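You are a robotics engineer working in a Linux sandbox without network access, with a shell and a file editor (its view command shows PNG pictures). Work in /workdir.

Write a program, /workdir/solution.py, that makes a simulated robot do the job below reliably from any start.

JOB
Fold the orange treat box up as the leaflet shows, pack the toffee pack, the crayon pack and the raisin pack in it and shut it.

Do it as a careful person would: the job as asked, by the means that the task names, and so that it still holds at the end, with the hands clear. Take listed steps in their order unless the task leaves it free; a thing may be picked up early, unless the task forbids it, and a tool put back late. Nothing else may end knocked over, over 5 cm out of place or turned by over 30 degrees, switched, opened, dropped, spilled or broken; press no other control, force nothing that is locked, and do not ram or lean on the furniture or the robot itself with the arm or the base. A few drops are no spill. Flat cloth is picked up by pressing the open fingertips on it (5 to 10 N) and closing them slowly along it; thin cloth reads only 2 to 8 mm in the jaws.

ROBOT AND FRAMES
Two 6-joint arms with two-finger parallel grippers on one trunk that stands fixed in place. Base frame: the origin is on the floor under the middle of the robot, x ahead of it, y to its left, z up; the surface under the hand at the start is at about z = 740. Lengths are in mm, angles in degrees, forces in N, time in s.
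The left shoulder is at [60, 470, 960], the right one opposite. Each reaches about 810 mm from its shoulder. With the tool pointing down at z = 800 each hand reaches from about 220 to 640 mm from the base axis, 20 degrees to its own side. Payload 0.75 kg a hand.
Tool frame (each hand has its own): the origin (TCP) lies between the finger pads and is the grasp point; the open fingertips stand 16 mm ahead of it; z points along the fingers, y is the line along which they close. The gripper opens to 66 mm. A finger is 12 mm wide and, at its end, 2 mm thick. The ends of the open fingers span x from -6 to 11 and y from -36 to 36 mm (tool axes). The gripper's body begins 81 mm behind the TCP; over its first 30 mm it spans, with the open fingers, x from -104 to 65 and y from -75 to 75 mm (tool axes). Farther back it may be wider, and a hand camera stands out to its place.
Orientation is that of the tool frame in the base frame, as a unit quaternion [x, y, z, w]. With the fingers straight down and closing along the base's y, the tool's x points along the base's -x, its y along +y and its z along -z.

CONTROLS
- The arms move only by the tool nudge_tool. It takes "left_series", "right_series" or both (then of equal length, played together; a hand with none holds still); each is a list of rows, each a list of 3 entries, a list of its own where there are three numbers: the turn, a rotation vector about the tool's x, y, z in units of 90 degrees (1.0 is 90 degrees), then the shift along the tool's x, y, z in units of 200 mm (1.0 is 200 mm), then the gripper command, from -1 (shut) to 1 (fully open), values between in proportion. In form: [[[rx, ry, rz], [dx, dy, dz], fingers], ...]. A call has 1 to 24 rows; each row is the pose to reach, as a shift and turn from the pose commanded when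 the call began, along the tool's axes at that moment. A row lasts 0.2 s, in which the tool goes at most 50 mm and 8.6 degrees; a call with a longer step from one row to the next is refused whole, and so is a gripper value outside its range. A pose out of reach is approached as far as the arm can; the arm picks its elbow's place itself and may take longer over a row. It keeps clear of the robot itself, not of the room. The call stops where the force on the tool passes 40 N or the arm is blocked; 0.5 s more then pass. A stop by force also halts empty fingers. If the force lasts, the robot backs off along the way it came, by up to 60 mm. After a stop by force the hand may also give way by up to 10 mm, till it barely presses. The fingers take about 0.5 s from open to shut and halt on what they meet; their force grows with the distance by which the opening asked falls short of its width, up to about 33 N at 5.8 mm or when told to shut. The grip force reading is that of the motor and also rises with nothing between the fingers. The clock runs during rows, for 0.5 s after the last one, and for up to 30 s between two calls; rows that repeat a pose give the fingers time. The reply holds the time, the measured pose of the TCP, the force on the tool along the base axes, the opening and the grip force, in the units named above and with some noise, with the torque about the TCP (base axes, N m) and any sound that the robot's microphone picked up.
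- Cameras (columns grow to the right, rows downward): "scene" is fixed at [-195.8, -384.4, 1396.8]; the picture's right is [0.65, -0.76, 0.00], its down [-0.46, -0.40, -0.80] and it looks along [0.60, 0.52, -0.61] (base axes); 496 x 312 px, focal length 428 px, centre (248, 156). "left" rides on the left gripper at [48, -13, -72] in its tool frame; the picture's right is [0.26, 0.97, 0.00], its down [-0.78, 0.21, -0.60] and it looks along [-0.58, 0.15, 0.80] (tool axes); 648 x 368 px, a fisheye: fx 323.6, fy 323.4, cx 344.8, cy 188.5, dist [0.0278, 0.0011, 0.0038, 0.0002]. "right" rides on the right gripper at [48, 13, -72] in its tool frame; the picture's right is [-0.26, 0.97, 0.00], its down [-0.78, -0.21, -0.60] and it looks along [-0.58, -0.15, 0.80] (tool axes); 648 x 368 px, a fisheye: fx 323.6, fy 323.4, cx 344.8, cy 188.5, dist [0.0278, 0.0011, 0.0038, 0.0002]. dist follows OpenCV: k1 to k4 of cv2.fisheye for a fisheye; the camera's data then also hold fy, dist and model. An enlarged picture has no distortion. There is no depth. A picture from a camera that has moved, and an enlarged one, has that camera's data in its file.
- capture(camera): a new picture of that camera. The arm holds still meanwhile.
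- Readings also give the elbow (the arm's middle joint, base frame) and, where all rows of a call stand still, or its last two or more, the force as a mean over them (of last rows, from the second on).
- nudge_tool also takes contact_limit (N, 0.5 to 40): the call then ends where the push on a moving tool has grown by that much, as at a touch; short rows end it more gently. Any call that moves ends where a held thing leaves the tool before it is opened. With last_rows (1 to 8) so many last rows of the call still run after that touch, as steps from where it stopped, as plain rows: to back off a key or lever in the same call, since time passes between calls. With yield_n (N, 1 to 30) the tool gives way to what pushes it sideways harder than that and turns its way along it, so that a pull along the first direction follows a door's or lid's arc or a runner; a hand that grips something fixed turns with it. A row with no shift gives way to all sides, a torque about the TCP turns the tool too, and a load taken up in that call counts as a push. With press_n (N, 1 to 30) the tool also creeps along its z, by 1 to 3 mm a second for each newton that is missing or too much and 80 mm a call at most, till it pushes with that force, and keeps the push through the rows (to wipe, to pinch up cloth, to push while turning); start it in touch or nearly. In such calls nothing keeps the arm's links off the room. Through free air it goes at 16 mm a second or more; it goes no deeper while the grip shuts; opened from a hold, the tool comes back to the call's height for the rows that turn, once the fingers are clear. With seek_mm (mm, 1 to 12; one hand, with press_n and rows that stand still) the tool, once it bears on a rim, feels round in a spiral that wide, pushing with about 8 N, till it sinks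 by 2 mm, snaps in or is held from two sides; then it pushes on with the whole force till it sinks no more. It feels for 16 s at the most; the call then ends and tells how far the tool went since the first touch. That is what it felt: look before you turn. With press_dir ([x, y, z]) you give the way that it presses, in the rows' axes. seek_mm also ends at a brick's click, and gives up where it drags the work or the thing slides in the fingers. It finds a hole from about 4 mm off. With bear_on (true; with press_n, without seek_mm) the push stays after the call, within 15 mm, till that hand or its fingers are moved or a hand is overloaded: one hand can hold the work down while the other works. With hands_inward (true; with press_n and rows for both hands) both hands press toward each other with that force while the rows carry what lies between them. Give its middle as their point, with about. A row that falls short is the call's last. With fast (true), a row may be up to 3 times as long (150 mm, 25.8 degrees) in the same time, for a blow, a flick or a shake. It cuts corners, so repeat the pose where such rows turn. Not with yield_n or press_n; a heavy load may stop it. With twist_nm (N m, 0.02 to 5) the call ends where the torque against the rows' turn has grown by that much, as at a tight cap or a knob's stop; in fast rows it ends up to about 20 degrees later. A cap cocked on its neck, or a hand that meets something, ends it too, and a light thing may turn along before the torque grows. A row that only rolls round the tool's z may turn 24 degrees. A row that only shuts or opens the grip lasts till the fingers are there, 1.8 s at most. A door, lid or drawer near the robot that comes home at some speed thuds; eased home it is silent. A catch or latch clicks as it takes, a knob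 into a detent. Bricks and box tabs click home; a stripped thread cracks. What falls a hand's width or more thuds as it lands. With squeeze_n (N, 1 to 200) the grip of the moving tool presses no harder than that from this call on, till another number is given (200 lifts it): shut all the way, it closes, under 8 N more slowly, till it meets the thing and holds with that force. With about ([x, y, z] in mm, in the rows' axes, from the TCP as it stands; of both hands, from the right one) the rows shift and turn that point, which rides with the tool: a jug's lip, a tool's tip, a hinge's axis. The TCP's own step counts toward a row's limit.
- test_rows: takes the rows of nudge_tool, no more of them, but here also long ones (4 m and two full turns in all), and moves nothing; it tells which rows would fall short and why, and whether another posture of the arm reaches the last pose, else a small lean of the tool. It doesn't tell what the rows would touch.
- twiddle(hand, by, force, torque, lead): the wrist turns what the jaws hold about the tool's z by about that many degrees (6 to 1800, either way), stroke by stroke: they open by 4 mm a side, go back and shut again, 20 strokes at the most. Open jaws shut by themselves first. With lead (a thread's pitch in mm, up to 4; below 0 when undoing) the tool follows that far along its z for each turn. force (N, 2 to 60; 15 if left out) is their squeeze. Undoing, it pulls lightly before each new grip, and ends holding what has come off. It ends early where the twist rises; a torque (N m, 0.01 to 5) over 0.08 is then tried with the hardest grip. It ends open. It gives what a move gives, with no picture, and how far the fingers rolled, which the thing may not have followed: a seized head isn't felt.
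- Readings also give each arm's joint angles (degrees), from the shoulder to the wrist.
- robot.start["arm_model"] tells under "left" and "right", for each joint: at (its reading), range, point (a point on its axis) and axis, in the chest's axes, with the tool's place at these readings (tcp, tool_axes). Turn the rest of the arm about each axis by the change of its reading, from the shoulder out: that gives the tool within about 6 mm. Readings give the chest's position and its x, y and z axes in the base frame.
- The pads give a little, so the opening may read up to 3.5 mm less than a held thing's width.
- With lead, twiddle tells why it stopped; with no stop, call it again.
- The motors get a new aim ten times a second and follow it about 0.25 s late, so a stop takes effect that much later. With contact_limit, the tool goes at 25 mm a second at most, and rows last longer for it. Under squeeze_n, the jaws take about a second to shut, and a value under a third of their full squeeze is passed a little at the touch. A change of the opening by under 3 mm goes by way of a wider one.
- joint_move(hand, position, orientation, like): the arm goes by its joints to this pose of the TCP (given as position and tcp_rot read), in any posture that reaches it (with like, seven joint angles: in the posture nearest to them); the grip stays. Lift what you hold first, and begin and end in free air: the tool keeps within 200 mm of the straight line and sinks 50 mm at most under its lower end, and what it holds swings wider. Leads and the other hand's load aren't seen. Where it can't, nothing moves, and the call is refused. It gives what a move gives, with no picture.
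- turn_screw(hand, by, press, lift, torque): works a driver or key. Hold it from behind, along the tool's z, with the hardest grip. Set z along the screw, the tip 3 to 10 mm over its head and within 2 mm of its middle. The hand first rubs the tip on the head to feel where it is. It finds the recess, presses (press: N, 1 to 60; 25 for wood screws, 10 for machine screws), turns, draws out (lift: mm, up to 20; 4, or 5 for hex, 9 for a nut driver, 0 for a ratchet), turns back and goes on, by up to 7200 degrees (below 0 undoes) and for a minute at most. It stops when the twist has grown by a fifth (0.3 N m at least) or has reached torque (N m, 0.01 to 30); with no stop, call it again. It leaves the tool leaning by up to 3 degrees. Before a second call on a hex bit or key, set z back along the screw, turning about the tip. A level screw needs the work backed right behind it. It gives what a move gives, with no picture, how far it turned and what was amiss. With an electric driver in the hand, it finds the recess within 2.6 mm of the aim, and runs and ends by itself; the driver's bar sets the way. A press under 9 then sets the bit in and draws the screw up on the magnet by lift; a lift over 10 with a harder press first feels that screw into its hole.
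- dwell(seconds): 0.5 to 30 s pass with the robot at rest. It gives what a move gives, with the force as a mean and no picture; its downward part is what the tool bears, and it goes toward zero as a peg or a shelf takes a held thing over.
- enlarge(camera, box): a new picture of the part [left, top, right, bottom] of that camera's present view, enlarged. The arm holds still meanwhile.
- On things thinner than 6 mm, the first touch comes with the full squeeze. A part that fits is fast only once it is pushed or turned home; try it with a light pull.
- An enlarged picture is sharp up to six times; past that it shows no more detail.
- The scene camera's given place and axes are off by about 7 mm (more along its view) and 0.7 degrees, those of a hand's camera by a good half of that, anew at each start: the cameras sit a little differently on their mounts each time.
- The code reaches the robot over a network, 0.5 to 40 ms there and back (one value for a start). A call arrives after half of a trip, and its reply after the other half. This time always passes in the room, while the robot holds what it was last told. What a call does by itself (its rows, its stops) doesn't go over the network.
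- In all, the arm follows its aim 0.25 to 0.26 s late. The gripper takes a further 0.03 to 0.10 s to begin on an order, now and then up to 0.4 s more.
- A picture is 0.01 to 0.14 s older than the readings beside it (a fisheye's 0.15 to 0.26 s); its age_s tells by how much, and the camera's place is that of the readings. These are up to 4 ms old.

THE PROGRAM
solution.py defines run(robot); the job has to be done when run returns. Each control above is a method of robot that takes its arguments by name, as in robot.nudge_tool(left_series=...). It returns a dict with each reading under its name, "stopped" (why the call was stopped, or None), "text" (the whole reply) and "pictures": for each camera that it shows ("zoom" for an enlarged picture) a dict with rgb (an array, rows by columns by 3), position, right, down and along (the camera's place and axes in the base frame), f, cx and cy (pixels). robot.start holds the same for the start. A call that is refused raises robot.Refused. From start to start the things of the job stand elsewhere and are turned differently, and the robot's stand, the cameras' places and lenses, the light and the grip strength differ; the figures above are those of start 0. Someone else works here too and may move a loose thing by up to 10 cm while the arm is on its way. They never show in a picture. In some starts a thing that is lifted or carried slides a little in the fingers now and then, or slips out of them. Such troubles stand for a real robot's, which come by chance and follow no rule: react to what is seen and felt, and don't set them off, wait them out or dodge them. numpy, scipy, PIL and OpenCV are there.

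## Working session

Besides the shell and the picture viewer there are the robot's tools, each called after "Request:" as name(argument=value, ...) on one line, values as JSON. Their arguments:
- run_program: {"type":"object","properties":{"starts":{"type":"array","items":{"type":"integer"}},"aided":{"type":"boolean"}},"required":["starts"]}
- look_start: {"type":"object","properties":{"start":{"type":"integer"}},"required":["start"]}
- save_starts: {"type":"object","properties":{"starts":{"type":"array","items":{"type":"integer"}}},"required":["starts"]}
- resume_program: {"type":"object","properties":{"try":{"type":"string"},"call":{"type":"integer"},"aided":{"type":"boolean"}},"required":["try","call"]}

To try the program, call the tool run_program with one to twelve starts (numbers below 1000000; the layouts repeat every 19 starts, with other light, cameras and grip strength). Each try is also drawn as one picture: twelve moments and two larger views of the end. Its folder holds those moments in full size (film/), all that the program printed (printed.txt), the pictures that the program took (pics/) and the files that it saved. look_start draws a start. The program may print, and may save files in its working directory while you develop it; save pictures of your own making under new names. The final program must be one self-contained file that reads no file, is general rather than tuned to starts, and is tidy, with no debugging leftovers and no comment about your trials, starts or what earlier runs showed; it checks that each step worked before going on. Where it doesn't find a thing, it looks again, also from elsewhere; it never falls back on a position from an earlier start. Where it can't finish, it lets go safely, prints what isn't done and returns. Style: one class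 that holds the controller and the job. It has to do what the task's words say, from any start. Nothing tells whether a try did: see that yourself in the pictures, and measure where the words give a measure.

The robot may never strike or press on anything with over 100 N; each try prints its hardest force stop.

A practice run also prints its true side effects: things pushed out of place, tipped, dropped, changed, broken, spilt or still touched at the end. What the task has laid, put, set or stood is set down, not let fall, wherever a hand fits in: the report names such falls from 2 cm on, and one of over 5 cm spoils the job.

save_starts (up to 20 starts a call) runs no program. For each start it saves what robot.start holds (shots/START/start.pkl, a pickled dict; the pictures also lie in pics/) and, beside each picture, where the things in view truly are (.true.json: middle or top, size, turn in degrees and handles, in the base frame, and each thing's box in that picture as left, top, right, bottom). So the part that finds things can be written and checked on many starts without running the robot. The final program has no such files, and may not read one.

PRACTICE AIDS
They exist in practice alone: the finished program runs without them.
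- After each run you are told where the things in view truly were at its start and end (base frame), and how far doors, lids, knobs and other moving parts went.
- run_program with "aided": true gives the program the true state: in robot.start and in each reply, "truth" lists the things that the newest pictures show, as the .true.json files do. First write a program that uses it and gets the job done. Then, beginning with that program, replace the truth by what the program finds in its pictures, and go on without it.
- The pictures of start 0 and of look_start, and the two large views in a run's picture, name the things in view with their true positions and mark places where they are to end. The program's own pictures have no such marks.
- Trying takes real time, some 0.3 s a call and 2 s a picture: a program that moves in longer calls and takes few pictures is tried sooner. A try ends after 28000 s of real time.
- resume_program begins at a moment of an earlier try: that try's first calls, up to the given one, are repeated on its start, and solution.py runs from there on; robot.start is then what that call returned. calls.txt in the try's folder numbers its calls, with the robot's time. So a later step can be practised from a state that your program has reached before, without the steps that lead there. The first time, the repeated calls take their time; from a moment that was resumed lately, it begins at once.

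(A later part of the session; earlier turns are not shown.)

```bash
cd /workdir; cat src/m_ctrl.py src/n_look.py
```

```text
class BoxPacker:
    """Drives both arms and does the job."""

    def __init__(self, robot):
        self.robot = robot
        self.reply = robot.start
        self.arms = {hand: make_arm(robot.start, hand) for hand in HANDS}
        self.options, self.clicks = {}, 0
        self.origin, self.axes, self.angles = np.array([360.0, 125.0, TABLE]), np.eye(3), dict.fromkeys(HINGES, 0.0)
        self.packs, self.packed, self.carried, self.holding, self.view = {}, set(), None, {}, None

    # ------------------------------------------------------------------ arms

    def pose(self, hand, aimed=False):
        """Where the middle of the fingertips is (or is aimed), and the tool axes, in the base frame."""
        arm = self.arms[hand]
        place, frame = forward(arm, (arm.goal if aimed else arm.read) + arm.offset)[:2]
        return place + frame @ TIP, frame

    def joints_for(self, hand, tip, frame, near=None):
        """Joint readings that put the fingertips at a pose, or None where it is out of reach."""
        arm = self.arms[hand]
        q = inverse(arm, tip - frame @ TIP, frame, (arm.goal if near is None else near) + arm.offset)
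        if q is None or np.any(q - arm.offset < JOINT_LOW) or np.any(q - arm.offset > JOINT_HIGH):
            return None
        return q - arm.offset

    def take_reply(self, reply):
        self.reply = reply
        self.clicks += bool(re.search(r"heard:.*click", reply["text"]))
        for hand, arm in self.arms.items():
            angles = np.radians(reply[hand + "_joint angles"])[JOINTS]
            frame = Rotation.from_quat(reply[hand + "_tcp_rot"]).as_matrix()
            q = inverse(arm, np.array(reply[hand + "_position"]), frame, angles)
            arm.read = angles if q is None else q

    def send(self, tracks):
        """Plays, for each hand, an equally long list of (joint command, opening)."""
        count = len(next(iter(tracks.values())))
        before = {hand: self.arms[hand].sent for hand in tracks}
        rows = []
        for k in range(count):
            parts = 1
            for hand, track in tracks.items():
                a, b = (forward(self.arms[hand], q) for q in (before[hand], track[k][0]))
                size = max(np.linalg.norm(a[0] - b[0]) / 46, np.linalg.norm(rotvec(a[1].T @ b[1])) / 0.14)
                parts = max(parts, int(np.ceil(size)))
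            for part in range(1, parts + 1):
                rows.append({hand: (before[hand] + (track[k][0] - before[hand]) * part / parts, track[k][1])
                             for hand, track in tracks.items()})
            before = {hand: track[k][0] for hand, track in tracks.items()}
        for first in range(0, len(rows), 24):
            batch, series = rows[first:first + 24], {}
            for hand in tracks:
                arm = self.arms[hand]
                p0, r0 = forward(arm, arm.sent)[:2]
                series[hand + "_series"] = [
                    [(rotvec(r0.T @ r) / (np.pi / 2)).tolist(), (r0.T @ (p - p0) / 200).tolist(), 2 * width / FULL - 1]
                    for (p, r, _, _), width in ((forward(arm, row[hand][0]), row[hand][1]) for row in batch)]
            try:
                self.take_reply(self.robot.nudge_tool(**series, **self.options))
            except self.robot.Refused as refusal:
                for hand in tracks:
                    self.arms[hand].goal = self.arms[hand].read.copy()
                raise Setback("a move was refused: %s" % refusal)
            self.options = {}
            stopped = self.reply["stopped"] or ("out of reach" if "out of reach" in self.reply["text"] else "")
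            for hand in tracks:
                arm = self.arms[hand]
                arm.sent, arm.width = batch[-1][hand]
                if stopped:
                    arm.sent = arm.read.copy()
            if "left the tool" in stopped:
                done = first + int(re.search(r"row (\d+)", stopped).group(1)) - 1
                return self.send({hand: [row[hand] for row in rows[done:]] for hand in tracks})
            if stopped:
                for hand in tracks:
                    self.arms[hand].goal = self.arms[hand].read.copy()
                raise Setback("a move was cut short: " + stopped)

    def follow(self, paths, hold=0, free=True):
        """Follows lists of (joint readings, opening), leading each joint by what friction holds it back."""
        count = max(len(path) for path in paths.values()) + hold
        tracks, runs = {}, {}
        for hand, path in paths.items():
            arm = self.arms[hand]
            at, command, run, track = arm.read.copy(), arm.sent - arm.lead, np.zeros(6), []
            for k in range(count):
                q, width = path[min(k, len(path) - 1)]
                step = q - at
                moves = np.abs(step) > np.radians(0.03)
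                command = np.where(moves, q - np.where(step > 0, arm.lag[1], arm.lag[0]), command)
                run = np.where(moves, np.where(run * step > 0, run + step, step), run)
                at = np.where(moves, q, at)
                arm.lead = arm.extra + (deflection(arm, q, arm.push) if arm.push.any() else 0)
                track.append((command + arm.lead, width))
            arm.goal, tracks[hand], runs[hand] = path[-1][0], track, run
        self.send(tracks)
        if free and hold:
            for hand, run in runs.items():
                arm = self.arms[hand]
                for j in np.flatnonzero(np.abs(run) > np.radians(0.1)):
                    side = int(run[j] > 0)
                    arm.lag[side, j] += 0.6 * (arm.read[j] - arm.sent[j] - arm.lag[side, j])
                arm.lag = np.clip(arm.lag, JOINT_LAG - LAG_SPREAD, JOINT_LAG + LAG_SPREAD)

    def plan(self, hand, poses, step=8.0):
        """Joint path along straight lines through poses (tip, frame, opening) of the base frame."""
        arm = self.arms[hand]
        tip, frame = self.pose(hand, aimed=True)
        q, width, path = arm.goal, arm.width, []
        for to_tip, to_frame, to_width in poses:
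            to_width = width if to_width is None else to_width
            twist = rotvec(frame.T @ to_frame)
            parts = int(max(1, np.ceil(np.linalg.norm(to_tip - tip) / step),
                            np.ceil(np.degrees(np.linalg.norm(twist)) / min(7.0, step / 2))))
            for t in np.arange(1, parts + 1) / parts:
                q = self.joints_for(hand, tip + (to_tip - tip) * t, frame @ rot(twist * t), q)
                if q is None:
                    raise Setback("the %s hand cannot reach %s" % (hand, np.round(to_tip)))
                path.append((q, width + (to_width - width) * t))
            tip, frame, width = to_tip, to_frame, to_width
        return path

    def settle(self, hands, within=0.8, tries=3):
        """Corrects hands in free air until their fingertips are where they are aimed."""
        for _ in range(tries):
            late = [hand for hand in hands
                    if np.linalg.norm(self.pose(hand)[0] - self.pose(hand, aimed=True)[0]) > within]
            if not late:
                return
            self.follow({hand: [(self.arms[hand].goal, self.arms[hand].width)] for hand in late}, hold=1)

    def insist(self, hands, tries=2):
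        """Leans harder on what holds the hands back from where they are aimed."""
        for _ in range(tries):
            for hand in hands:
                arm = self.arms[hand]
                arm.extra = np.clip(arm.extra + (arm.goal - arm.read) * SOFT_JOINTS, -0.14, 0.14)
            self.follow({hand: [(self.arms[hand].goal, self.arms[hand].width)] for hand in hands}, hold=1, free=False)

    def posture(self, hand, tip, frame):
        """Joint readings for a pose with the wrist not flipped, or None."""
        arm = self.arms[hand]
        for roll, twist in ((0, 0), (1.4, 0), (-1.4, 0), (0, 2), (0, -2), (1.4, 2), (1.4, -2), (-1.4, 2), (-1.4, -2)):
            q = inverse(arm, tip - frame @ TIP, frame, np.array([arm.rest[0], 0.6, 1.6, roll, 1.0, twist]))
            if q is not None:
                q = (q - arm.offset + np.pi) % (2 * np.pi) - np.pi
                if q[4] > 0 and np.all(q > JOINT_LOW) and np.all(q < JOINT_HIGH):
                    return q
        return None

    def clear_way(self, hand, goal, width, margin):
        """Joint readings to pass through, up to the goal, that keep clear of the box, the room and the other arm."""
        arm, other = self.arms[hand], self.arms[OTHER[hand]]
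        other, box = arm_shape(other, other.goal, other.width), self.to_base(box_points(self.angles))

        def clearance(q):
            shape = arm_shape(arm, q, width)
            return min(arm_gap(shape, other) - 4, room_left(shape) - 8, gap_to_hand(shape, box) - margin,
                       shape.points[:, 2].min() - TABLE - 15 - margin)

        def lifted(q):
            place, frame = forward(arm, q + arm.offset)[:2]
            return [self.joints_for(hand, place + frame @ TIP + np.array(shift) * (1, SIDE[hand], 1), frame, q)
                    for shift in ((0, 0, 60), (0, 70, 40), (0, 80, 120))]

        @lru_cache(maxsize=None)
        def leg(first, last):
            count = 3 + int(np.abs(stops[last] - stops[first]).max() / 0.12)
            return min(clearance(q) for q in np.linspace(stops[first], stops[last], count))

        stops = [arm.goal, goal, self.posture(hand, PARKED[hand], attitude(0))] + lifted(arm.goal) + lifted(goal)
        ways = [(0, *out, *hub, *back, 1) for out in ((), (3,), (4,), (5,)) for hub in ((), (2,))
                for back in ((), (6,), (7,), (8,))]
        ways = [list(zip(way, way[1:])) for way in ways if all(stops[k] is not None for k in way)]
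        ways.sort(key=lambda way: sum(np.abs(stops[a] - stops[b]).max() + 0.1 for a, b in way))
        enough = min(16.0, clearance(arm.goal) - 2, clearance(goal) - 2)
        chosen = next((way for way in ways if all(leg(*pair) >= enough for pair in way)), None)
        chosen = chosen or max(ways, key=lambda way: min(leg(*pair) for pair in way))
        return [stops[last] for _, last in chosen]

    def travel(self, hand, tip, frame, width=None, hold=0, margin=0.0):
        """Goes by the joints, through free air, to a pose of the base frame."""
        arm = self.arms[hand]
        goal = self.posture(hand, np.asarray(tip, float), frame)
        if goal is None:
            raise Setback("the %s hand cannot reach %s" % (hand, np.round(tip)))
        width = arm.width if width is None else width
        if np.abs(goal - arm.goal).max() < 0.02 and width == arm.width:
            return
        path, at = [], arm.goal
        for stop in self.clear_way(hand, goal, max(width, self.reply[hand + "_grip_width"]), margin):
            path += [(q, width) for q in np.linspace(at, stop, 2 + int(np.abs(stop - at).max() / 0.13))[1:]]
            at = stop
        self.follow({hand: path}, hold=hold)

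    def approach(self, hand, point, frame, width=None, **options):
        """Travels to a pose of the box's frame."""
        self.travel(hand, self.to_base(point), self.axes @ frame, width, **options)

    def park(self, hand):
        self.travel(hand, PARKED[hand], attitude(0), FULL)

    def press(self, hand, force):
        """Bears down on what the fingertips touch, without sliding, until the hand is moved again."""
        arm = self.arms[hand]
        lead = deflection(arm, arm.read, -force * UP)
        slack = (arm.lag[0] - arm.lag[1]) / 2
        command = arm.read - arm.lag.mean(0) + lead + np.clip(lead, -slack, slack)
        arm.goal = arm.read.copy()
        self.send({hand: [(arm.sent + (command - arm.sent) * t, arm.width) for t in (0.5, 1.0)]})

    def bear(self, hand, force):
        """Has a hand bear down with this force on top of its next moves."""
        self.arms[hand].push = -force * UP

    def squeeze(self, force):
        """Limits the grip of the hand that moves next."""
        self.options = {"squeeze_n": force}

    def wait(self, seconds):
        self.take_reply(self.robot.dwell(seconds=seconds))

    def to_base(self, points):
        return self.origin + np.asarray(points, float) @ self.axes.T

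    def to_box(self, point):
        return (np.asarray(point, float) - self.origin) @ self.axes

    def go(self, step=8.0, hold=0, free=False, exact=False, **routes):
        """Moves hands together through waypoints (point, frame, opening) given in the box's frame."""
        paths = {}
        for hand, route in routes.items():
            frame, poses = self.pose(hand, aimed=True)[1], []
            for point, *more in route:
                frame = self.axes @ more[0] if more and more[0] is not None else frame
                poses.append((self.to_base(point), frame, more[1] if len(more) > 1 else None))
            paths[hand] = self.plan(hand, poses, step)
        self.follow(paths, hold=max(hold, int(exact)), free=free or exact)
        if exact:
            self.settle(list(routes))

    def move(self, hand, *route, **options):
        self.go(**options, **{hand: route})

    def tip(self, hand):
        """Where a hand's fingertips are, in the box's frame."""
        return self.to_box(self.pose(hand)[0])

    # ------------------------------------------------------------------ looking

    def snap(self, hand):
        """A picture from a hand's camera, placed by the arm's calibration."""
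        arm = self.arms[hand]
        picture = self.robot.capture(camera=hand)["pictures"][hand]
        return make_view(picture, *camera_pose(arm, arm.read + arm.offset, arm.mount))

    def box_pose(self):
        return np.r_[self.origin[:2], np.degrees(np.arctan2(self.axes[1, 0], self.axes[0, 0]))]

    def put_box(self, x, y, degrees=0.0, z=TABLE):
        self.origin, self.axes = np.array([x, y, z], float), turn(UP, degrees)

    def calibrate(self):
        """Finds the flat blank, and from pictures of it how far the arms and cameras are from where they read."""
        sightings, mounts, blank = [], {}, self.box_pose()
        for hand in HANDS:
            self.park(OTHER[hand])
            views = []
            for tip, *angles in SURVEY[hand]:
                self.travel(hand, tip, attitude(*angles), FULL, hold=2, margin=25.0)
                views.append(self.snap(hand))
                fit = locate_camera(views[-1], blank)
                for degrees in (-25, 25):
                    if fit.share < 0.8:
                        fit = max(fit, locate_camera(views[-1], blank + (0, 0, degrees)), key=lambda fit: fit.share * fit.good)
                if fit.share >= 0.8 and fit.good >= 60:
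                    sightings.append((hand, self.arms[hand].read.copy(), fit))
                    blank = (blank + fit.blank) / 2 if len(sightings) > 1 else fit.blank
            mounts[hand] = locate_mount(self.arms[hand], views)
            if sum(seen == hand for seen, _, _ in sightings) < 4 or mounts[hand].good < 100:
                raise Setback("the %s hand's camera does not see enough of the flat box" % hand)
        blank, errors, misses = calibrate_arms(self.arms, sightings, mounts, blank)
        self.put_box(*blank)
        if np.sort(misses)[-2] > 5 or misses.max() > 12:
            raise Setback("the pictures of the flat box do not agree")
        for hand, arm in self.arms.items():
            arm.offset, arm.mount = np.radians(errors[hand][:6]), errors[hand][6:]

    def fit_box(self, views, loose):
        """Fits the box's pose and folds to pictures; the loose folds may be far from what is expected."""
        def model(values):
            return placed(box_faces(dict(zip(HINGES, values[4:]))), *values[:4])

        def draw(values):
            faces = model(values)
            return [pixel_loops(view, faces) for view in views]

        guess = np.r_[self.box_pose(), TABLE, [self.angles[name] for name in HINGES]]
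        spread = np.r_[20.0, 20.0, 10.0, 1.0, [25.0 if name in loose else 3.0 for name in HINGES]]
        evidences = [card_evidence(view) for view in views]
        fit = fit_outline(evidences, draw, guess, spread, guess, (16, 10, 6, 4, 3))
        if fit.share < 0.93:
            free = np.eye(len(guess))[spread > 5]
            rough = climb(list(zip(views, evidences)), lambda change: model(guess + change @ free), np.zeros(len(free)),
                          free @ spread * 2, (0.8, 0.4, 0.2, 0.08))
            start = guess + rough @ free
            second = fit_outline(evidences, draw, np.r_[start[:3], guess[3:]], spread, start, (10, 6, 4, 3))
            fit = max(fit, second, key=lambda fit: fit.good * fit.share)
        return fit

    def look(self, hand, pose=None, expect=None):
        """Looks at the box, from elsewhere too if need be, and updates its pose and folds."""
        self.angles.update(expect or {})
        loose = set(expect or ())
        for name in [pose] + [name for name in LOOKS[hand] if name != pose]:
            if name:
                point, *angles = LOOKS[hand][name]
                self.approach(hand, point, attitude(*angles), FULL, hold=2)
            self.view = self.snap(hand)
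            fit = self.fit_box([self.view], loose)
            if fit.share > 0.7 and fit.good > 60:
                self.put_box(*fit.values[:4])
                self.angles = dict(zip(HINGES, fit.values[4:]))
                return
            loose = set(HINGES)
        raise Setback("the box is not to be made out")

    def find_packs(self, names):
        """Looks over the table until all these packs are found."""
        missing = set(names)
        for tip, *angles in SEARCH:
            self.travel("right", tip, attitude(*angles), FULL, hold=2)
            view = self.snap("right")
            for name in sorted(missing):
                fit = locate_pack(view, name)
                if fit and fit.share > 0.6 and fit.good > 70:
                    self.packs[name] = fit
                    missing.remove(name)
            if not missing:
                return
        raise Setback("the %s pack is not to be seen" % " and the ".join(sorted(missing)))
```

```bash
cd /workdir; sed -n 1,330p src/p_job.py
```

```text
    # ------------------------------------------------------------------ holding and moving the box

    def hold_flap(self, hand):
        """Presses the shut fingertips on the hand's own side flap while that lies flat."""
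        frame = attitude(167, 41, -104) if hand == "left" else attitude(0, 40, 90)
        y = 112 if hand == "left" else -118
        self.approach(hand, (0, y, 70), frame, 0.0)
        self.move(hand, ((0, y, 11),), step=30, exact=True)
        self.move(hand, ((0, y, 4),), step=3, hold=1)
        self.press(hand, 15)
        self.holding[hand] = (0.0, [(0, 0, 6), (0, 0, 60)])

    def hold_front(self, hand):
        """Grips the front wall and bears down on it."""
        side = SIDE[hand]
        point, frame = np.array([-55, side * 22, 34]), turn(Y, -8) @ attitude(side * 90, 42, -side * 90)
        self.approach(hand, point + (-9, side * 50, 75), frame, 30.0)
        self.move(hand, (point + (-4, side * 20, 35),), step=20, exact=True)
        self.move(hand, (point,), step=10)
        self.holding[hand] = (26.0, [(-5, side * 20, 32), (-22, side * 100, 70)])
        self.grip(hand)
        self.bear(hand, 8)
        self.move(hand, (point,))

    def grip(self, hand, force=200):
        """Shuts the fingers where they are aimed."""
        self.squeeze(force)
        self.follow({hand: [(self.arms[hand].goal, 0.0)]}, hold=3, free=False)

    def let_go(self, hand):
        """Ends a hand's hold on the box and draws it away."""
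        if hand not in self.holding:
            return
        width, shifts = self.holding.pop(hand)
        point = self.tip(hand)
        self.bear(hand, 0)
        if width:
            self.move(hand, (point,))
            self.squeeze(200)
            self.move(hand, (point, None, width), step=20, hold=2)
        self.move(hand, *[(point + shift,) for shift in shifts], step=15)

    def slide(self, hand, spot):
        """Slides the box to a spot by the wall that the hand grips."""
        tip, frame = self.pose(hand, aimed=True)
        pose, force = (self.to_box(tip), self.axes.T @ frame), -self.arms[hand].push[2]
        self.bear(hand, 0)
        self.put_box(*spot, z=self.origin[2])
        self.move(hand, pose, hold=1)
        self.bear(hand, force)
        self.move(hand, pose)

    def stands_at(self, spot, within, degrees):
        pose = self.box_pose()
        return np.linalg.norm(pose[:2] - spot) < within and abs(pose[2]) < degrees

    def drag_to(self, spot, within, degrees):
        """Drags the open box to a spot with two fingertips on its floor."""
        frame = attitude(0, 28 if self.angles["back"] > 30 else 0, 0)
        for _ in range(6):
            if self.stands_at(spot, within, degrees):
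                return
            for hand in HANDS:
                self.let_go(hand)
            self.park("right")
            self.approach("left", (0, 20, 70), frame, FULL)
            self.move("left", ((0, 20, 12),), step=30, exact=True)
            self.move("left", ((0, 20, 4),), step=3, hold=1)
            self.bear("left", 15)
            self.move("left", ((0, 20, 3),), step=3)
            point = np.r_[self.tip("left")[:2], 3]
            self.put_box(*spot, z=self.origin[2])
            self.move("left", (point, frame), step=6, hold=1)
            self.bear("left", 0)
            self.move("left", (point + 4 * UP,), (point + 60 * UP,), step=10)
            self.look("left", "top")
        raise Setback("the box does not follow the fingers")

    # ------------------------------------------------------------------ walls and ears

    def lay_out(self):
        """Moves the packs out of the way and the flat box to where both hands can fold it."""
        self.park("left")
        self.find_packs(PACKS)
        for name in sorted(PACKS, key=lambda name: self.packs[name].place[1]):
            if not self.lies_well(name, self.packs[name]):
                self.put_aside(name)
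        self.park("right")
        self.look("left", "top")
        self.drag_to(FOLDING_SPOT, 7, 3)

    def tip_up_ear(self, x):
        """Raises a flat ear a little by pinching its edge, so that a finger can get under it."""
        self.approach("left", *pinch_pose(x, 60, -2.6, FULL, FULL))
        self.move("left", pinch_pose(x, 10, -2.6, FULL, FULL), step=30, exact=True)
        self.move("left", pinch_pose(x, 3, -2.6, FULL, FULL), step=3, hold=1)
        self.move("left", pinch_pose(x, 3, -2.6, 60, 60), step=3, hold=1)
        self.bear("left", 12)
        self.move("left", pinch_pose(x, 3.5, -2.6, 60, 60), step=3)
        self.squeeze(8)
        self.move("left", pinch_pose(x, 3.5, -2.6, 57, 40), step=6, hold=1)
        self.move("left", *[pinch_pose(x, 3.5 + t / 25, t, 57.5 - t * t / 420, 36) for t in np.linspace(0, 38, 10)], step=12)
        self.bear("left", 0)
        self.move("left", pinch_pose(x, 9, 38, 54, 36), pinch_pose(x, 12, 38, FULL, FULL), step=6, hold=1)
        self.move("left", pinch_pose(x, 60, 23, FULL, FULL), step=20)

    def crank_wall(self, wall):
        """Takes a wall by its ear and folds it right over, so that it springs back to about upright."""
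        end = ENDS[wall]
        point, frame = crank_pose(end, 0)
        edge = np.clip(CARD / 2 + 48 * sin_cos(self.angles["left %s ear" % wall])[0], 13, 30)
        self.approach("left", (point[0], 132, 65), frame, 20.0)
        self.move("left", ((point[0], 140, edge),), step=20, exact=True)
        self.move("left", ((point[0], point[1] + 19, (edge + 16) / 2),), (point + (0, 2, 4),), step=4, hold=1)
        self.move("left", (point + 2 * UP,))
        self.holding["left"] = (30.0, [(0, 4, 10), (12 * (end > 0), 22, 70), (18 * (end > 0), 28, 110)])
        self.grip("left")
        self.move("left", *[crank_pose(end, angle) for angle in range(10, 171, 5)], step=14, hold=1)
        self.wait(10)
        self.move("left", *[crank_pose(end, angle) for angle in range(140, 79, -10)], step=14, hold=1)
        self.let_go("left")

    def raise_walls(self):
        """Stands up the back wall and the front wall."""
        self.drag_to(FOLDING_SPOT, 20, 8)
        flat = [wall for wall in ENDS if self.angles[wall] < 30]
        for attempt in range(4):
            low = [wall for wall in flat if self.angles["left %s ear" % wall] < 13]
            if not low:
                break
            if attempt == 3:
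                raise Setback("an ear does not come up")
            for wall in low:
                self.tip_up_ear(70 * ENDS[wall])
            self.look("left", "ears", {"left %s ear" % wall: 20 for wall in low})
        for wall in flat:
            if "right" not in self.holding:
                self.hold_flap("right")
                self.look("left", "ears")
            self.crank_wall(wall)
            self.look("left", "side", {wall: 78, "left %s ear" % wall: 25})
            if self.angles[wall] < 60:
                raise Setback("the %s wall does not stand" % wall)

    def fold_ear(self, hand, wall):
        """Sweeps an ear right round, so that it springs back to about square."""
        side, end = SIDE[hand], ENDS[wall]
        frame = attitude(*EAR_ATTITUDES[hand, wall])

        def at(angle, gap=0.0):
            return ear_point(end, side, self.angles[wall], angle, frame, gap)

        start = at(0, 26)
        self.approach(hand, (start[0], side * 160, 60), frame, 0.0)
        self.move(hand, ((start[0], side * 145, 20),), step=30, exact=True)
        self.move(hand, (start,), step=15)
        self.move(hand, *[(at(angle),) for angle in range(0, 161, 10)], hold=2)
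        self.move(hand, *[(at(angle),) for angle in range(140, 59, -20)], step=12)
        self.move(hand, (at(60) + (0, side * 25, 50),), (at(60) + (0, side * 30, 100),), step=20)

    def fold_ears(self):
        """Folds in the four ears, each pair while the other hand holds the box down."""
        self.drag_to(FOLDING_SPOT, 20, 8)
        for hand in HANDS:
            walls = [wall for wall in ("front", "back") if self.angles["%s %s ear" % (hand, wall)] < 55]
            if not walls:
                continue
            if OTHER[hand] not in self.holding:
                self.let_go(hand)
                self.park(hand)
                self.hold_flap(OTHER[hand])
                self.look(hand, "side")
            for wall in walls:
                self.fold_ear(hand, wall)
            self.look(hand, "side", {"back": 76, **{"%s %s ear" % (hand, wall): 82 for wall in walls}})
            if any(self.angles["%s %s ear" % (hand, wall)] < 55 for wall in walls):
                raise Setback("a %s ear still stands out" % hand)

    def right_wall(self, wall):
        """Pushes a wall that leans outward back up."""
        if wall == "back":
            self.approach("right", (125, -150, 100), attitude(0, 38, 85), 0.0)
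            self.move("right", ((125, -88, 90),), step=25)
            self.move("right", ((54, -88, 95),), step=10, hold=2)
            self.move("right", ((100, -100, 95),), ((100, -150, 120),), step=20)
        else:
            self.approach("right", (-92, -70, 80), attitude(0, 20, 70), 0.0)
            self.move("right", ((-92, -62, 36),), step=25)
            self.move("right", ((-60, -62, 36),), hold=2)
            self.move("right", ((-85, -62, 40),), ((-85, -90, 110),), step=20)

    def raise_side(self, hand):
        """Lifts a side flap off the table by its edge, takes it lower down and stands it up."""
        side = SIDE[hand]
        self.approach(hand, *roll_pose(side, 200, 50, 0.0, 18))
        self.move(hand, roll_pose(side, 200, 8, 0.0, 18), step=20, exact=True)
        self.move(hand, roll_pose(side, 200, 1, 0.0, 18), step=3, hold=1)
        self.move(hand, roll_pose(side, 182, 1, 0.0, 18), step=3, hold=1)
        self.move(hand, *[flap_edge_pose(side, a, 10 + a / 5, min(10, 0.9 * a)) for a in range(3, 31, 3)], step=12, hold=1)
        self.move(hand, roll_pose(side, 205, 45, 0.0, 18), roll_pose(side, 203, 5, 0.0, 18), step=12, hold=1)
        self.move(hand, roll_pose(side, 183, 5, 0.0, 18), step=4, hold=1)
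        self.move(hand, *[flap_edge_pose(side, a, np.interp(a, (12, 40, 90), (9, 12, 4)), np.interp(a, (12, 40, 90), (16, 17, 24)),
                                         np.interp(a, (60, 87), (0, 46)), np.interp(a, (30, 60, 87), (18, 15, 10)))
                          for a in range(12, 88, 3)], step=12, hold=1)

    def roll_side(self, hand):
        """Rolls a raised side flap over the ears and squeezes it down till its tab clicks; the grip stays."""
        side, clicks = SIDE[hand], self.clicks
        self.move(hand, roll_pose(side, 72, 72, 46), roll_pose(side, 62, 60, 46), roll_pose(side, 58, 50, 46), step=6, hold=1)
        self.move(hand, roll_pose(side, 58, 36, 42), step=6, hold=1)
        if hand == "left":
            self.let_go("right")
        self.move(hand, roll_pose(side, 59, 26, 36), step=6, hold=1)
        self.move(hand, roll_pose(side, 60, 11, 30), step=6, hold=1)
        self.holding[hand] = (30.0, [(0, side * 3, 40), (0, side * 60, 90)])
        for _ in range(3):
            self.squeeze(200)
            self.move(hand, (roll_pose(side, 75, 11, 10)[0], None, 0.0), step=20, hold=5)
            self.squeeze(20)
            self.bear(hand, 15)
            self.move(hand, (roll_pose(side, 75, 5, 10)[0],), step=3, hold=3)
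            if self.clicks > clicks:
                break
            self.bear(hand, 0)
            self.move(hand, (roll_pose(side, 75, 14, 10)[0], None, 22.0), hold=2)
        else:
            raise Setback("the %s wall's tab does not click" % hand)
        self.squeeze(200)
        self.move(hand, (roll_pose(side, 75, 15, 10)[0],), step=3, hold=2)
        self.angles.update({hand + " outer": 89, hand + " top": 84, hand + " inner": 96})

    def fold_sides(self):
        """Folds up both double side walls and slides the tray to where it is packed."""
        if self.angles["right inner"] < 80:
            self.drag_to(FOLDING_SPOT, 20, 8)
            if "left" not in self.holding:
                self.hold_flap("left")
                self.look("right", "side")
            for wall, least in (("back", 83), ("front", 76)):
                if self.angles[wall] < least:
                    self.right_wall(wall)
            self.look("right", "top", {"back": 85})
            self.raise_side("right")
            self.roll_side("right")
        if self.angles["left inner"] < 80:
            self.let_go("left")
            self.look("left", "ears")
            self.raise_side("left")
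            self.roll_side("left")
            self.slide("left", PACKING_SPOT)
            self.let_go("left")
        self.look("left", "side", {"back": 84, "front": 84})
        if min(self.angles[hand + " outer"] for hand in HANDS) < 78:
            raise Setback("a side wall has sprung open")

    # ------------------------------------------------------------------ packs

    def grip_frame(self, name, pack, leans, obstacles):
        """Tool axes in which the right hand can take a pack across its width, or None."""
        others = [np.concatenate(placed(block_faces(other.size), *other.values))[::3]
                  for key, other in self.packs.items() if key != name]
        obstacles = np.concatenate([obstacles[obstacles[:, 2] > TABLE + 12], [(0, 0, 0)]] + others)
        for lean in leans:
            for yaw in (pack.yaw, pack.yaw - np.copysign(180, pack.yaw))[:1 + (abs(pack.yaw) > 60)]:
                frame = attitude(yaw, lean, yaw)
                shapes = []
                for rise in (0, 40):
                    q = self.posture("right", pack.place + rise * UP, frame)
                    if q is not None and q[4] > 0.15:
                        shapes.append(arm_shape(self.arms["right"], q, pack.size[1] + 18))
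                if len(shapes) == 2 and all(room_left(s) > 14 and gap_to_hand(s, obstacles) > 4 for s in shapes):
                    return frame
        return None

    def lies_well(self, name, pack):
        """Whether a pack is clear of the folding and can be taken from there once the tray stands."""
        rim = np.concatenate(placed(block_faces(pack.size), *pack.values))[::3]
        x, y = np.abs(rim[:, 0] - FOLDING_SPOT[0]), FOLDING_SPOT[1] - rim[:, 1]
        if self.angles["right inner"] < 80:
            swept = np.concatenate([placed([box_points({})], *pose)[0]
                                    for pose in np.linspace(self.box_pose(), (*FOLDING_SPOT, 0), 4)])
            if np.any((x < 45) & (y < 238) | (x < 105) & (y < 185)) or cdist(rim[:, :2], swept[:, :2]).min() < 14:
                return False
        tray = placed([box_points(TRAY)], *PACKING_SPOT, 0)[0]
        return pack.place[1] < -90 and self.grip_frame(name, pack, [PACKING_LEAN], tray) is not None

    def take_pack(self, name, leans):
        """Looks at a pack from close by, grips it and lifts it a little; returns the tool's lean."""
        for _ in range(4):
            pack, obstacles = self.packs[name], self.to_base(box_points(self.angles))
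            frame = self.grip_frame(name, pack, leans, obstacles)
            if frame is None:
                raise Setback("the %s pack is out of the hand's reach" % name)
            self.travel("right", pack.place + frame @ (15, 0, -85), frame, FULL, hold=2)
            seen = locate_pack(self.snap("right"), name)
            if not seen or seen.share < 0.5 or seen.good < 60:
                self.find_packs([name])
                continue
            self.packs[name] = seen
            frame = self.grip_frame(name, seen, leans, obstacles)
            if frame is not None and np.linalg.norm(seen.place - pack.place) < 15 and abs(sin_cos(seen.yaw - pack.yaw)[0]) < 0.25:
                break
        else:
            raise Setback("the %s pack is not where it was seen" % name)
        point = self.to_box(seen.place)
        self.move("right", (point + 26 * UP, self.axes.T @ frame, seen.size[1] + 18), step=20, exact=True)
        self.move("right", (point,), step=6, hold=1)
        self.grip("right", 15)
        self.carried = name
        self.check_load()
        self.move("right", (point + 28 * UP,), step=10)
        return np.degrees(np.arccos(-frame[2, 2]))

    def check_load(self):
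        name = self.carried
        if not -5 < self.reply["right_grip_width"] - self.packs[name].size[1] < 8:
            self.carried = None
            raise Setback("the %s pack is not in the fingers" % name)

    def release_pack(self, point, *away):
        """Lowers the carried pack to a point, opens the fingers a little and draws them back."""
        self.check_load()
        self.move("right", (point,), step=6, hold=1)
        self.check_load()
        self.squeeze(200)
        self.move("right", (point, None, self.packs[self.carried].size[1] + 5), step=20, hold=2)
        self.carried = None
        self.move("right", *away, step=15)
```

```bash
cd /workdir; sed -n '331,$p' src/p_job.py; cat src/z_run.py; cat dev.py; cat b
```

```text
    def put_aside(self, name):
        """Sets a pack down on a free spot near the table's right edge."""
        pack = self.packs[name]
        spots = sorted(((x, y) for x in range(300, 541, 12) for y in (-176, -150, -110)),
                       key=lambda spot: abs(spot[0] - pack.place[0]) + 2 * (spot[1] + 176))
        others = [np.concatenate(placed(block_faces(other.size), *other.values))[:, :2]
                  for key, other in self.packs.items() if key != name] + [self.to_base(box_points(self.angles))[:, :2]]
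        for spot in spots:
            laid = SimpleNamespace(size=pack.size, yaw=0.0, values=np.r_[spot, 0.0], place=np.r_[spot, pack.place[2]])
            rim = np.concatenate(placed(block_faces(pack.size), *laid.values))[::3, :2]
            if cdist(rim, np.concatenate(others)).min() > 16 and self.lies_well(name, laid):
                break
        else:
            raise Setback("there is no free spot for the %s pack" % name)
        lean = self.take_pack(name, (PACKING_LEAN, 18, 8, 0, -10))
        point = self.to_box(laid.place)
        self.move("right", (point + 28 * UP, self.axes.T @ attitude(0, lean, 0)), step=15, exact=True)
        self.release_pack(point, (point + 45 * UP,))
        self.packs[name] = laid

    def put_in(self, name):
        """Carries a pack low to the tray, over its wall, and lays it in its place."""
        self.take_pack(name, [PACKING_LEAN])
        across, size = PACKS[name].place, self.packs[name].size
        here, level = self.tip("right"), attitude(0, PACKING_LEAN, 0)
        lane, tilt = (-205 if here[0] > 20 else -150), 15 * np.sign(across)
        self.move("right", ((here[0], min(here[1], lane), here[2]),), ((-15, lane, here[2]), level), step=20)
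        self.check_load()
        self.look_again()
        frame = turn(X, tilt) @ level
        point = np.array([4, across, CARD + size[2] / 2 + size[1] / 2 * abs(sin_cos(tilt)[0])])
        above = point - 55 * frame[:, 2] + 12 * X
        self.move("right", ((-15, -135, 72 + size[2] / 2), level), ((-15, across / 2, 72 + size[2] / 2),), (above, frame),
                  step=18, exact=True)
        self.release_pack(point, (above,), ((-20, across / 3, 105), level))
        self.packed.add(name)
        del self.packs[name]

    def look_again(self):
        """Checks with the waiting left hand's camera that the box is still where it was."""
        before = self.box_pose(), self.origin[2]
        self.look("left")
        if np.abs(self.box_pose() - before[0]).max() < 4:
            self.put_box(*before[0], before[1])

    def bring_tray(self, spot):
        if not self.stands_at(spot, 15, 6):
            self.park("right")
            self.hold_front("left")
            self.slide("left", spot)
            self.let_go("left")
            self.look("left", "side")

    def count_packs(self):
        """Looks into the tray and notes which packs lie in it."""
        self.look("right", "front")
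        self.packed = set()
        for name in PACKS:
            fit = locate_pack(self.view, name, TABLE + CARD)
            if fit and np.all(np.abs(self.to_box(fit.place)[:2]) < (35, 62)):
                self.packed.add(name)
                self.packs.pop(name, None)

    def fill(self):
        """Lays the three packs side by side in the tray."""
        self.bring_tray(PACKING_SPOT)
        self.approach("left", *WATCH)
        self.count_packs()
        missing = [name for name in PACKS if name not in self.packed]
        if missing:
            self.find_packs(missing)
        for name in missing:
            if not self.lies_well(name, self.packs[name]):
                self.put_aside(name)
            self.put_in(name)
        self.count_packs()
        if len(self.packed) < len(PACKS):
            raise Setback("not all packs lie in the box")

    # ------------------------------------------------------------------ lid

    def lid_state(self):
        """How far the lid is forward of upright, and the back wall's fold."""
        return self.angles["back"] + self.angles["lid"] - 90, self.angles["back"]

    def fold_wing(self, hand):
        """Rolls a lid wing far over, so that it springs back to about square."""
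        side, name = SIDE[hand], hand + " wing"
        for _ in range(3):
            if self.angles[name] > 79:
                return
            poses = {angle: wing_pose(side, angle, *self.lid_state()) for angle in range(-30, 151)}
            first = int(np.clip(self.angles[name], -30, 90))
            point, frame = poses[first]
            self.approach(hand, point - 70 * frame[:, 2] + (0, side * 10, 10), frame, 30.0)
            self.move(hand, (point - 45 * frame[:, 2],), step=20, exact=True)
            self.move(hand, (point,), hold=1)
            self.holding[hand] = (26.0, [-50 * poses[96][1][:, 2] + (0, side * 10, 0)])
            self.grip(hand)
            self.move(hand, *[poses[angle] for angle in range(150, first, -5)[::-1]], step=14, hold=2)
            self.wait(4)
            self.move(hand, *[poses[angle] for angle in (140, 130, 120, 110, 96)], step=14)
            self.let_go(hand)
            self.look(hand, "front", {name: 84, "lid": self.angles["lid"]})
        if self.angles[name] <= 76:
            raise Setback("the %s does not stay folded" % name)

    def fold_wings(self):
        """Folds both lid wings, each while the other hand holds the front wall."""
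        if self.angles["right wing"] <= 76:
            self.park("right")
            self.look("left", "side")
            self.hold_front("left")
            self.slide("left", RIGHT_WING_SPOT)
            self.look("right", "front", {"lid": self.angles["lid"]})
            self.fold_wing("right")
            self.park("right")
            self.slide("left", CLOSING_SPOT)
            self.let_go("left")
            self.look("left", "side")
        self.bring_tray(CLOSING_SPOT)
        if self.angles["left wing"] <= 76:
            self.park("left")
            self.hold_front("right")
            self.look("left", "side", {"lid": self.angles["lid"]})
            self.fold_wing("left")

    def fold_tuck(self):
        """Creases the tuck flap and swings the lid down by it, so that the lid stays leaning over the tray."""
        if self.angles["tuck"] > 30 and self.lid_state()[0] > 15:
            return
        self.bring_tray(CLOSING_SPOT)
        if "right" not in self.holding:
            self.park("left")
            self.hold_front("right")
        self.look("left", "side", {"lid": self.angles["lid"], "tuck": self.angles["tuck"]})
        slope, back = self.lid_state()
        first = self.angles["tuck"]
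        poses = [tuck_pose(angle, slope, back, np.interp(angle, (0, 60, 100), (26, 14, 8))) for angle in np.linspace(first, 100, 20)]
        point, frame = poses[0]
        self.approach("left", point - 60 * frame[:, 2] + 20 * UP, frame, 30.0)
        self.move("left", (point - 45 * frame[:, 2],), step=20, exact=True)
        self.move("left", (point,), hold=1)
        self.holding["left"] = (30.0, [(0, 40, 5), (0, 60, 80)])
        self.grip("left")
        self.move("left", *poses[1:], step=14, hold=3)
        self.move("left", tuck_pose(85, slope, back), tuck_pose(72, slope + 2, back), step=10)
        self.let_go("right")
        self.bear("left", 3)
        self.move("left", *[tuck_pose(np.interp(s, (0, 60), (72, 50)), s, back) for s in np.linspace(slope + 6, 60, 16)], hold=1)
        self.bear("left", 0)
        self.move("left", *[tuck_pose(50, s, back) for s in (56, 50, 44)], hold=1)
        point, frame = tuck_pose(48, 42, back)
        up = frame[:, 1] * np.sign(frame[2, 1])
        self.move("left", (point + 5 * up, frame, 14.0), (point + 12 * up, frame, 30.0), hold=2)
        self.move("left", (point + 12 * up + 38 * Y,), (point + (0, 60, 80),), step=12)
        del self.holding["left"]
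        self.look("left", "side", {"back": 90, "lid": 30, "tuck": 48})
        if self.angles["tuck"] <= 30 or self.lid_state()[0] <= 15:
            raise Setback("the lid does not stay down")

    def back_up(self):
        """Stands the left fingers on the table behind the box, so that it cannot slide away."""
        self.approach("left", (85, 100, 90), attitude(0, 2, 180), 60.0)
        self.move("left", ((85, 0, 75),), ((82, 0, 60),), ((80, 0, 12),), step=20, exact=True)
        self.move("left", ((70, 0, 9),), step=4, hold=1)
        self.move("left", ((70, 0, 1),), step=3, hold=1)
        self.press("left", 10)
        self.holding["left"] = (0.0, [(5, 0, 6), (12, 0, 70)])

    def tuck_in(self):
        """Folds the tuck flap under with one fingertip and leads it in behind the front wall with the other on the lid."""
        def push(*poses, step=4):
            self.move("right", *poses, step=step, hold=1)
            self.insist(["right"], 1)

        shift = 6.0
        self.move("right", *[tuck_straddle(55, 55, 0, width, 24) for width in (10, 29, 48)], hold=2)
        for slope, angle in ((55, 70), (56, 86), (57, 101), (58, 106)):
            push(tuck_straddle(slope, angle, shift, 48.0))
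        push(tuck_straddle(58, 106, shift, 38.0), tuck_straddle(58, 106, shift), step=2)
        for slope in (64, 70, 75):
            push(tuck_straddle(slope, 106, shift))
        for _ in range(4):
            if self.pose("right")[0][2] - self.pose("right", aimed=True)[0][2] < 6:
                break
            shift += 2
            push(tuck_straddle(75, 106, shift))
        self.arms["right"].extra *= 0.5
        self.move("right", tuck_straddle(75, 100, shift - 2, 29.0), step=3)
        self.arms["right"].extra *= 0
        self.move("right", tuck_straddle(75, 100, shift - 5, 29.0), step=3, hold=1)

    def shut(self):
        """Tucks the flap in and presses the lid home."""
        self.bring_tray(CLOSING_SPOT)
        (slope, back), angle = self.lid_state(), self.angles["tuck"]
        point, frame, _ = tuck_touch(slope, angle, back, 14)
        self.approach("right", point + (0, -70, 15), frame, 0.0)
        self.move("right", (point,), step=15, exact=True)
        self.move("right", *[tuck_touch(s, angle + 4, back) for s in np.linspace(slope, 55, 6)], step=5, hold=1)
        self.holding["right"] = (0.0, [(-10, 0, 10), (-50, -60, 60)])
        self.look("left", "side", {"lid": 142 - back})
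        self.back_up()
        self.tuck_in()
        self.let_go("left")
        self.move("left", ((60, 38, 95), *lid_touch(74, 6, 12)[1:]), lid_touch(74, 6, 12), step=15, exact=True)
        self.move("left", lid_touch(77, 6, -1), step=4, hold=1)
        self.let_go("right")
        self.move("left", lid_touch(84, 6, -1), lid_touch(92, 6, -2), step=4, hold=1)
        self.press("left", 12)
        self.wait(5)
        self.move("left", lid_touch(90, 6, 6), lid_touch(90, 6, 70), step=10)
        self.angles.update(lid=90, tuck=90)
        self.park("right")
        self.wait(8)
        self.look("left", "side", {"back": 90, "lid": 85, "tuck": 90})
        if self.lid_state()[0] < 84:
            raise Setback("the lid has sprung open")

    # ------------------------------------------------------------------ the job

    def stand_clear(self):
        """Sets down or lets go of whatever the hands hold and draws them back."""
        for hand, arm in self.arms.items():
            self.bear(hand, 0)
            arm.extra = np.zeros(6)
        for hand in HANDS[::-1]:
            try:
                if hand == "right" and self.carried:
                    name = self.carried
                    point = self.to_box(self.packs[name].place)
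                    self.move(hand, (np.r_[point[:2], max(self.tip(hand)[2], point[2])],), step=15)
                    self.release_pack(point, (point + 45 * UP,))
                if hand not in self.holding and self.tip(hand)[2] < 100:
                    self.holding[hand] = (0.0, [(0, SIDE[hand] * 3, 15), (0, SIDE[hand] * 20, 110 - self.tip(hand)[2])])
                self.let_go(hand)
                self.park(hand)
            except Setback as setback:
                print("While drawing back:", setback)
        self.squeeze(200)

    def steps(self):
        return [("finding the flat box", self.calibrate), ("laying it out", self.lay_out),
                ("raising the front and back walls", self.raise_walls), ("folding in the ears", self.fold_ears),
                ("folding the side walls", self.fold_sides), ("packing", self.fill), ("folding the wings", self.fold_wings),
                ("folding the tuck flap", self.fold_tuck), ("shutting the lid", self.shut)]

    def attempt(self, what, step):
        """Does a step, trying again after a setback; tells whether it worked."""
        for count in range(4):
            try:
                if count and step != self.calibrate:
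                    self.look("left", "side", dict(self.angles))
                step()
                return True
            except Setback as setback:
                print("Setback while %s: %s." % (what, setback))
                self.stand_clear()
        return False

    def do_job(self):
        steps = self.steps()
        while steps and self.attempt(*steps[0]):
            steps.pop(0)
        self.stand_clear()
        print("Not done: %s." % ", ".join(what for what, _ in steps) if steps else "The box is folded, packed and shut.")


def run(robot):
    BoxPacker(robot).do_job()


import pickle, os, copy, sys, time
np.set_printoptions(precision=1, suppress=True, linewidth=220)
TN={'front wall':'front','back wall':'back','lid':'lid','tuck flap':'tuck'}
for _s in HANDS: TN.update({_s+' '+a:_s+' '+b for a,b in (('front ear',)*2,('back ear',)*2,('outer wall','outer'),('wall top','top'),('inner wall','inner'),('lid wing','wing'))})
short=lambda n:''.join(w[0] for w in n.split()) if ' ' in n else n[0].upper()
class Spy:
    def __init__(s, robot): s.r=robot; s.n=0; s.start=robot.start; s.Refused=robot.Refused; s.truth=[]; s.T={}; s.note(robot.start)
    def note(s,r):
        if r.get('truth'):
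            s.truth=r['truth']
            for t in r['truth']: s.T[t['name']]=t
    def __getattr__(s,k):
        f=getattr(s.r,k)
        def g(**kw):
            s.n+=1; r=f(**kw); s.note(r)
            odd=[l for l in r['text'].split('\n') if l and not l.startswith(('t:','left_','right_','chest','taken','left joints allow','right joints allow','truth'))]
            if odd and k!='enlarge': print('   !',s.n,' | '.join(odd)[:200])
            return r
        return g
class Dev(BoxPacker):
    """Logs everything; with a state file, goes on from a marked step."""
    def __init__(s, robot, state=None):
        spy=Spy(robot); s.mock=type(robot).__name__=='Mock'; s.log=open('log.txt','w',buffering=1)
        if state:
            d=pickle.load(open(state,'rb')); spy.n=d.pop('n'); s.__dict__.update(d); s.robot=spy
            if s.mock: robot.sync(s)
        else: super().__init__(spy)
        if s.mock: robot.dev=s
    def mark(s,name):
        d={k:v for k,v in s.__dict__.items() if k not in('robot','mock','log')}; d['n']=s.robot.n; d['view']=None
        d['reply']={k:v for k,v in s.reply.items() if k!='pictures'}
        pickle.dump(d,open(name+'.pkl','wb')); print('MARK',name,'call',s.robot.n,'t',s.reply['t'])
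    def attempt(s,what,step):
        s.mark(step.__name__); return super().attempt(what,step)
    def truth_angles(s):
        return {TN[t['name'][17:]]:t['now'] for t in s.robot.truth if t['name'][17:] in TN}
    def take_reply(s,r):
        super().take_reply(r)
    def follow(s,paths,**k):
        f=sys._getframe(1); names=[]
        while f and len(names)<2:
            n=f.f_code.co_name
            if n not in('go','move','push','approach','follow'): names.append('%s:%d'%(n,f.f_lineno) if not names else n)
            f=f.f_back
        s.where='<'.join(names)
        try: super().follow(paths,**k)
        finally:
            o='%d t%.0f %s'%(s.robot.n,s.reply['t'],s.where)
            for h in paths:
                p=s.tip(h); o+=' %s%s e%s F%s w%.1f'%(h[0].upper(),p,p-s.to_box(s.pose(h,True)[0]),np.round(s.reply[h+'_wrist_force']).astype(int),s.reply[h+'_grip_width'])
            b=[t for t in s.robot.truth if t['name']=='orange treat box']
            if b and not s.mock: b=b[0]; o+=' box%s %.0f t%s'%(s.to_box(b['centre']).round(),b['yaw']+90-s.box_pose()[2],b['tilt'])
            if not s.mock: o+=' '+' '.join('%s=%.0f'%(short(n),a) for n,a in s.truth_angles().items() if abs(a)>2.5)
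            print(re.sub(r'\s+',' ',o).replace('[ ','['),file=s.log)
    def snap(s,hand):
        v=super().snap(hand); s.n_pic=s.robot.n
        if not s.mock: pickle.dump(dict(hand=hand,place=v.place,axes=v.axes,q=s.arms[hand].read,truth=s.robot.truth,pose=s.box_pose(),angles=dict(s.angles)),open('v%03d.pkl'%s.robot.n,'wb'))
        return v
    def fit_box(s,views,loose):
        f=super().fit_box(views,loose); sd=np.sqrt(np.diag(f.doubt)); T=s.truth_angles() if not s.mock else {}
        o='  look %d g%d %.2f at%s z%.1f sd%s'%(s.robot.n,f.good,f.share,f.values[:3],f.values[3]-TABLE,sd[:3])
        b=[t for t in s.robot.truth if t['name']=='orange treat box']
        if b and not s.mock: o+=' err%s'%(f.values[:3]-[*b[0]['centre'][:2],b[0]['yaw']+90])
        for n,a,d in zip(HINGES,f.values[4:],sd[4:]):
            if (n in loose and len(loose)<9) or abs(a-s.angles[n])>6 or abs(a-T.get(n,a))>6: o+=' %s=%.0f~%.0f'%(short(n),a,d)+('(%.0f)'%T[n] if n in T else '')
        print(re.sub(r'(?<=\S) +',' ',o).replace('[ ','['))
        if not s.mock: pickle.dump(dict(values=f.values,loose=loose),open('f%03d.pkl'%s.robot.n,'wb'))
        return f
_cal,_pack=calibrate_arms,locate_pack
def calibrate_arms(arms,sightings,mounts,blank):
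    r=_cal(arms,sightings,mounts,blank); print('  cal',r[0],'miss',r[2],'good',[f.good for _,_,f in sightings])
    for h in HANDS: print('   ',h,r[1][h],'fingers',mounts[h].values[:3],mounts[h].good)
    return r
def locate_pack(view,name,floor=TABLE):
    f=_pack(view,name,floor)
    if f: print('  pack',name,f.values,'g%d %.2f h%d'%(f.good,f.share,f.size[2]))
    return f
def resume(robot,state,first=None):
    c=Dev(robot,state); first=first or os.path.basename(state)[:-4]; all_steps=c.steps()
    k=[st.__name__ for _,st in all_steps].index(first); Dev.steps=lambda s:all_steps[k:]; c.do_job()
#!/bin/bash
cd /workdir; if [ -z "$1" ]; then cat src/*.py > solution.py; else cat src/[a-y]*.py dev.py $1 > solution.py; fi; python3 -m py_compile solution.py
```

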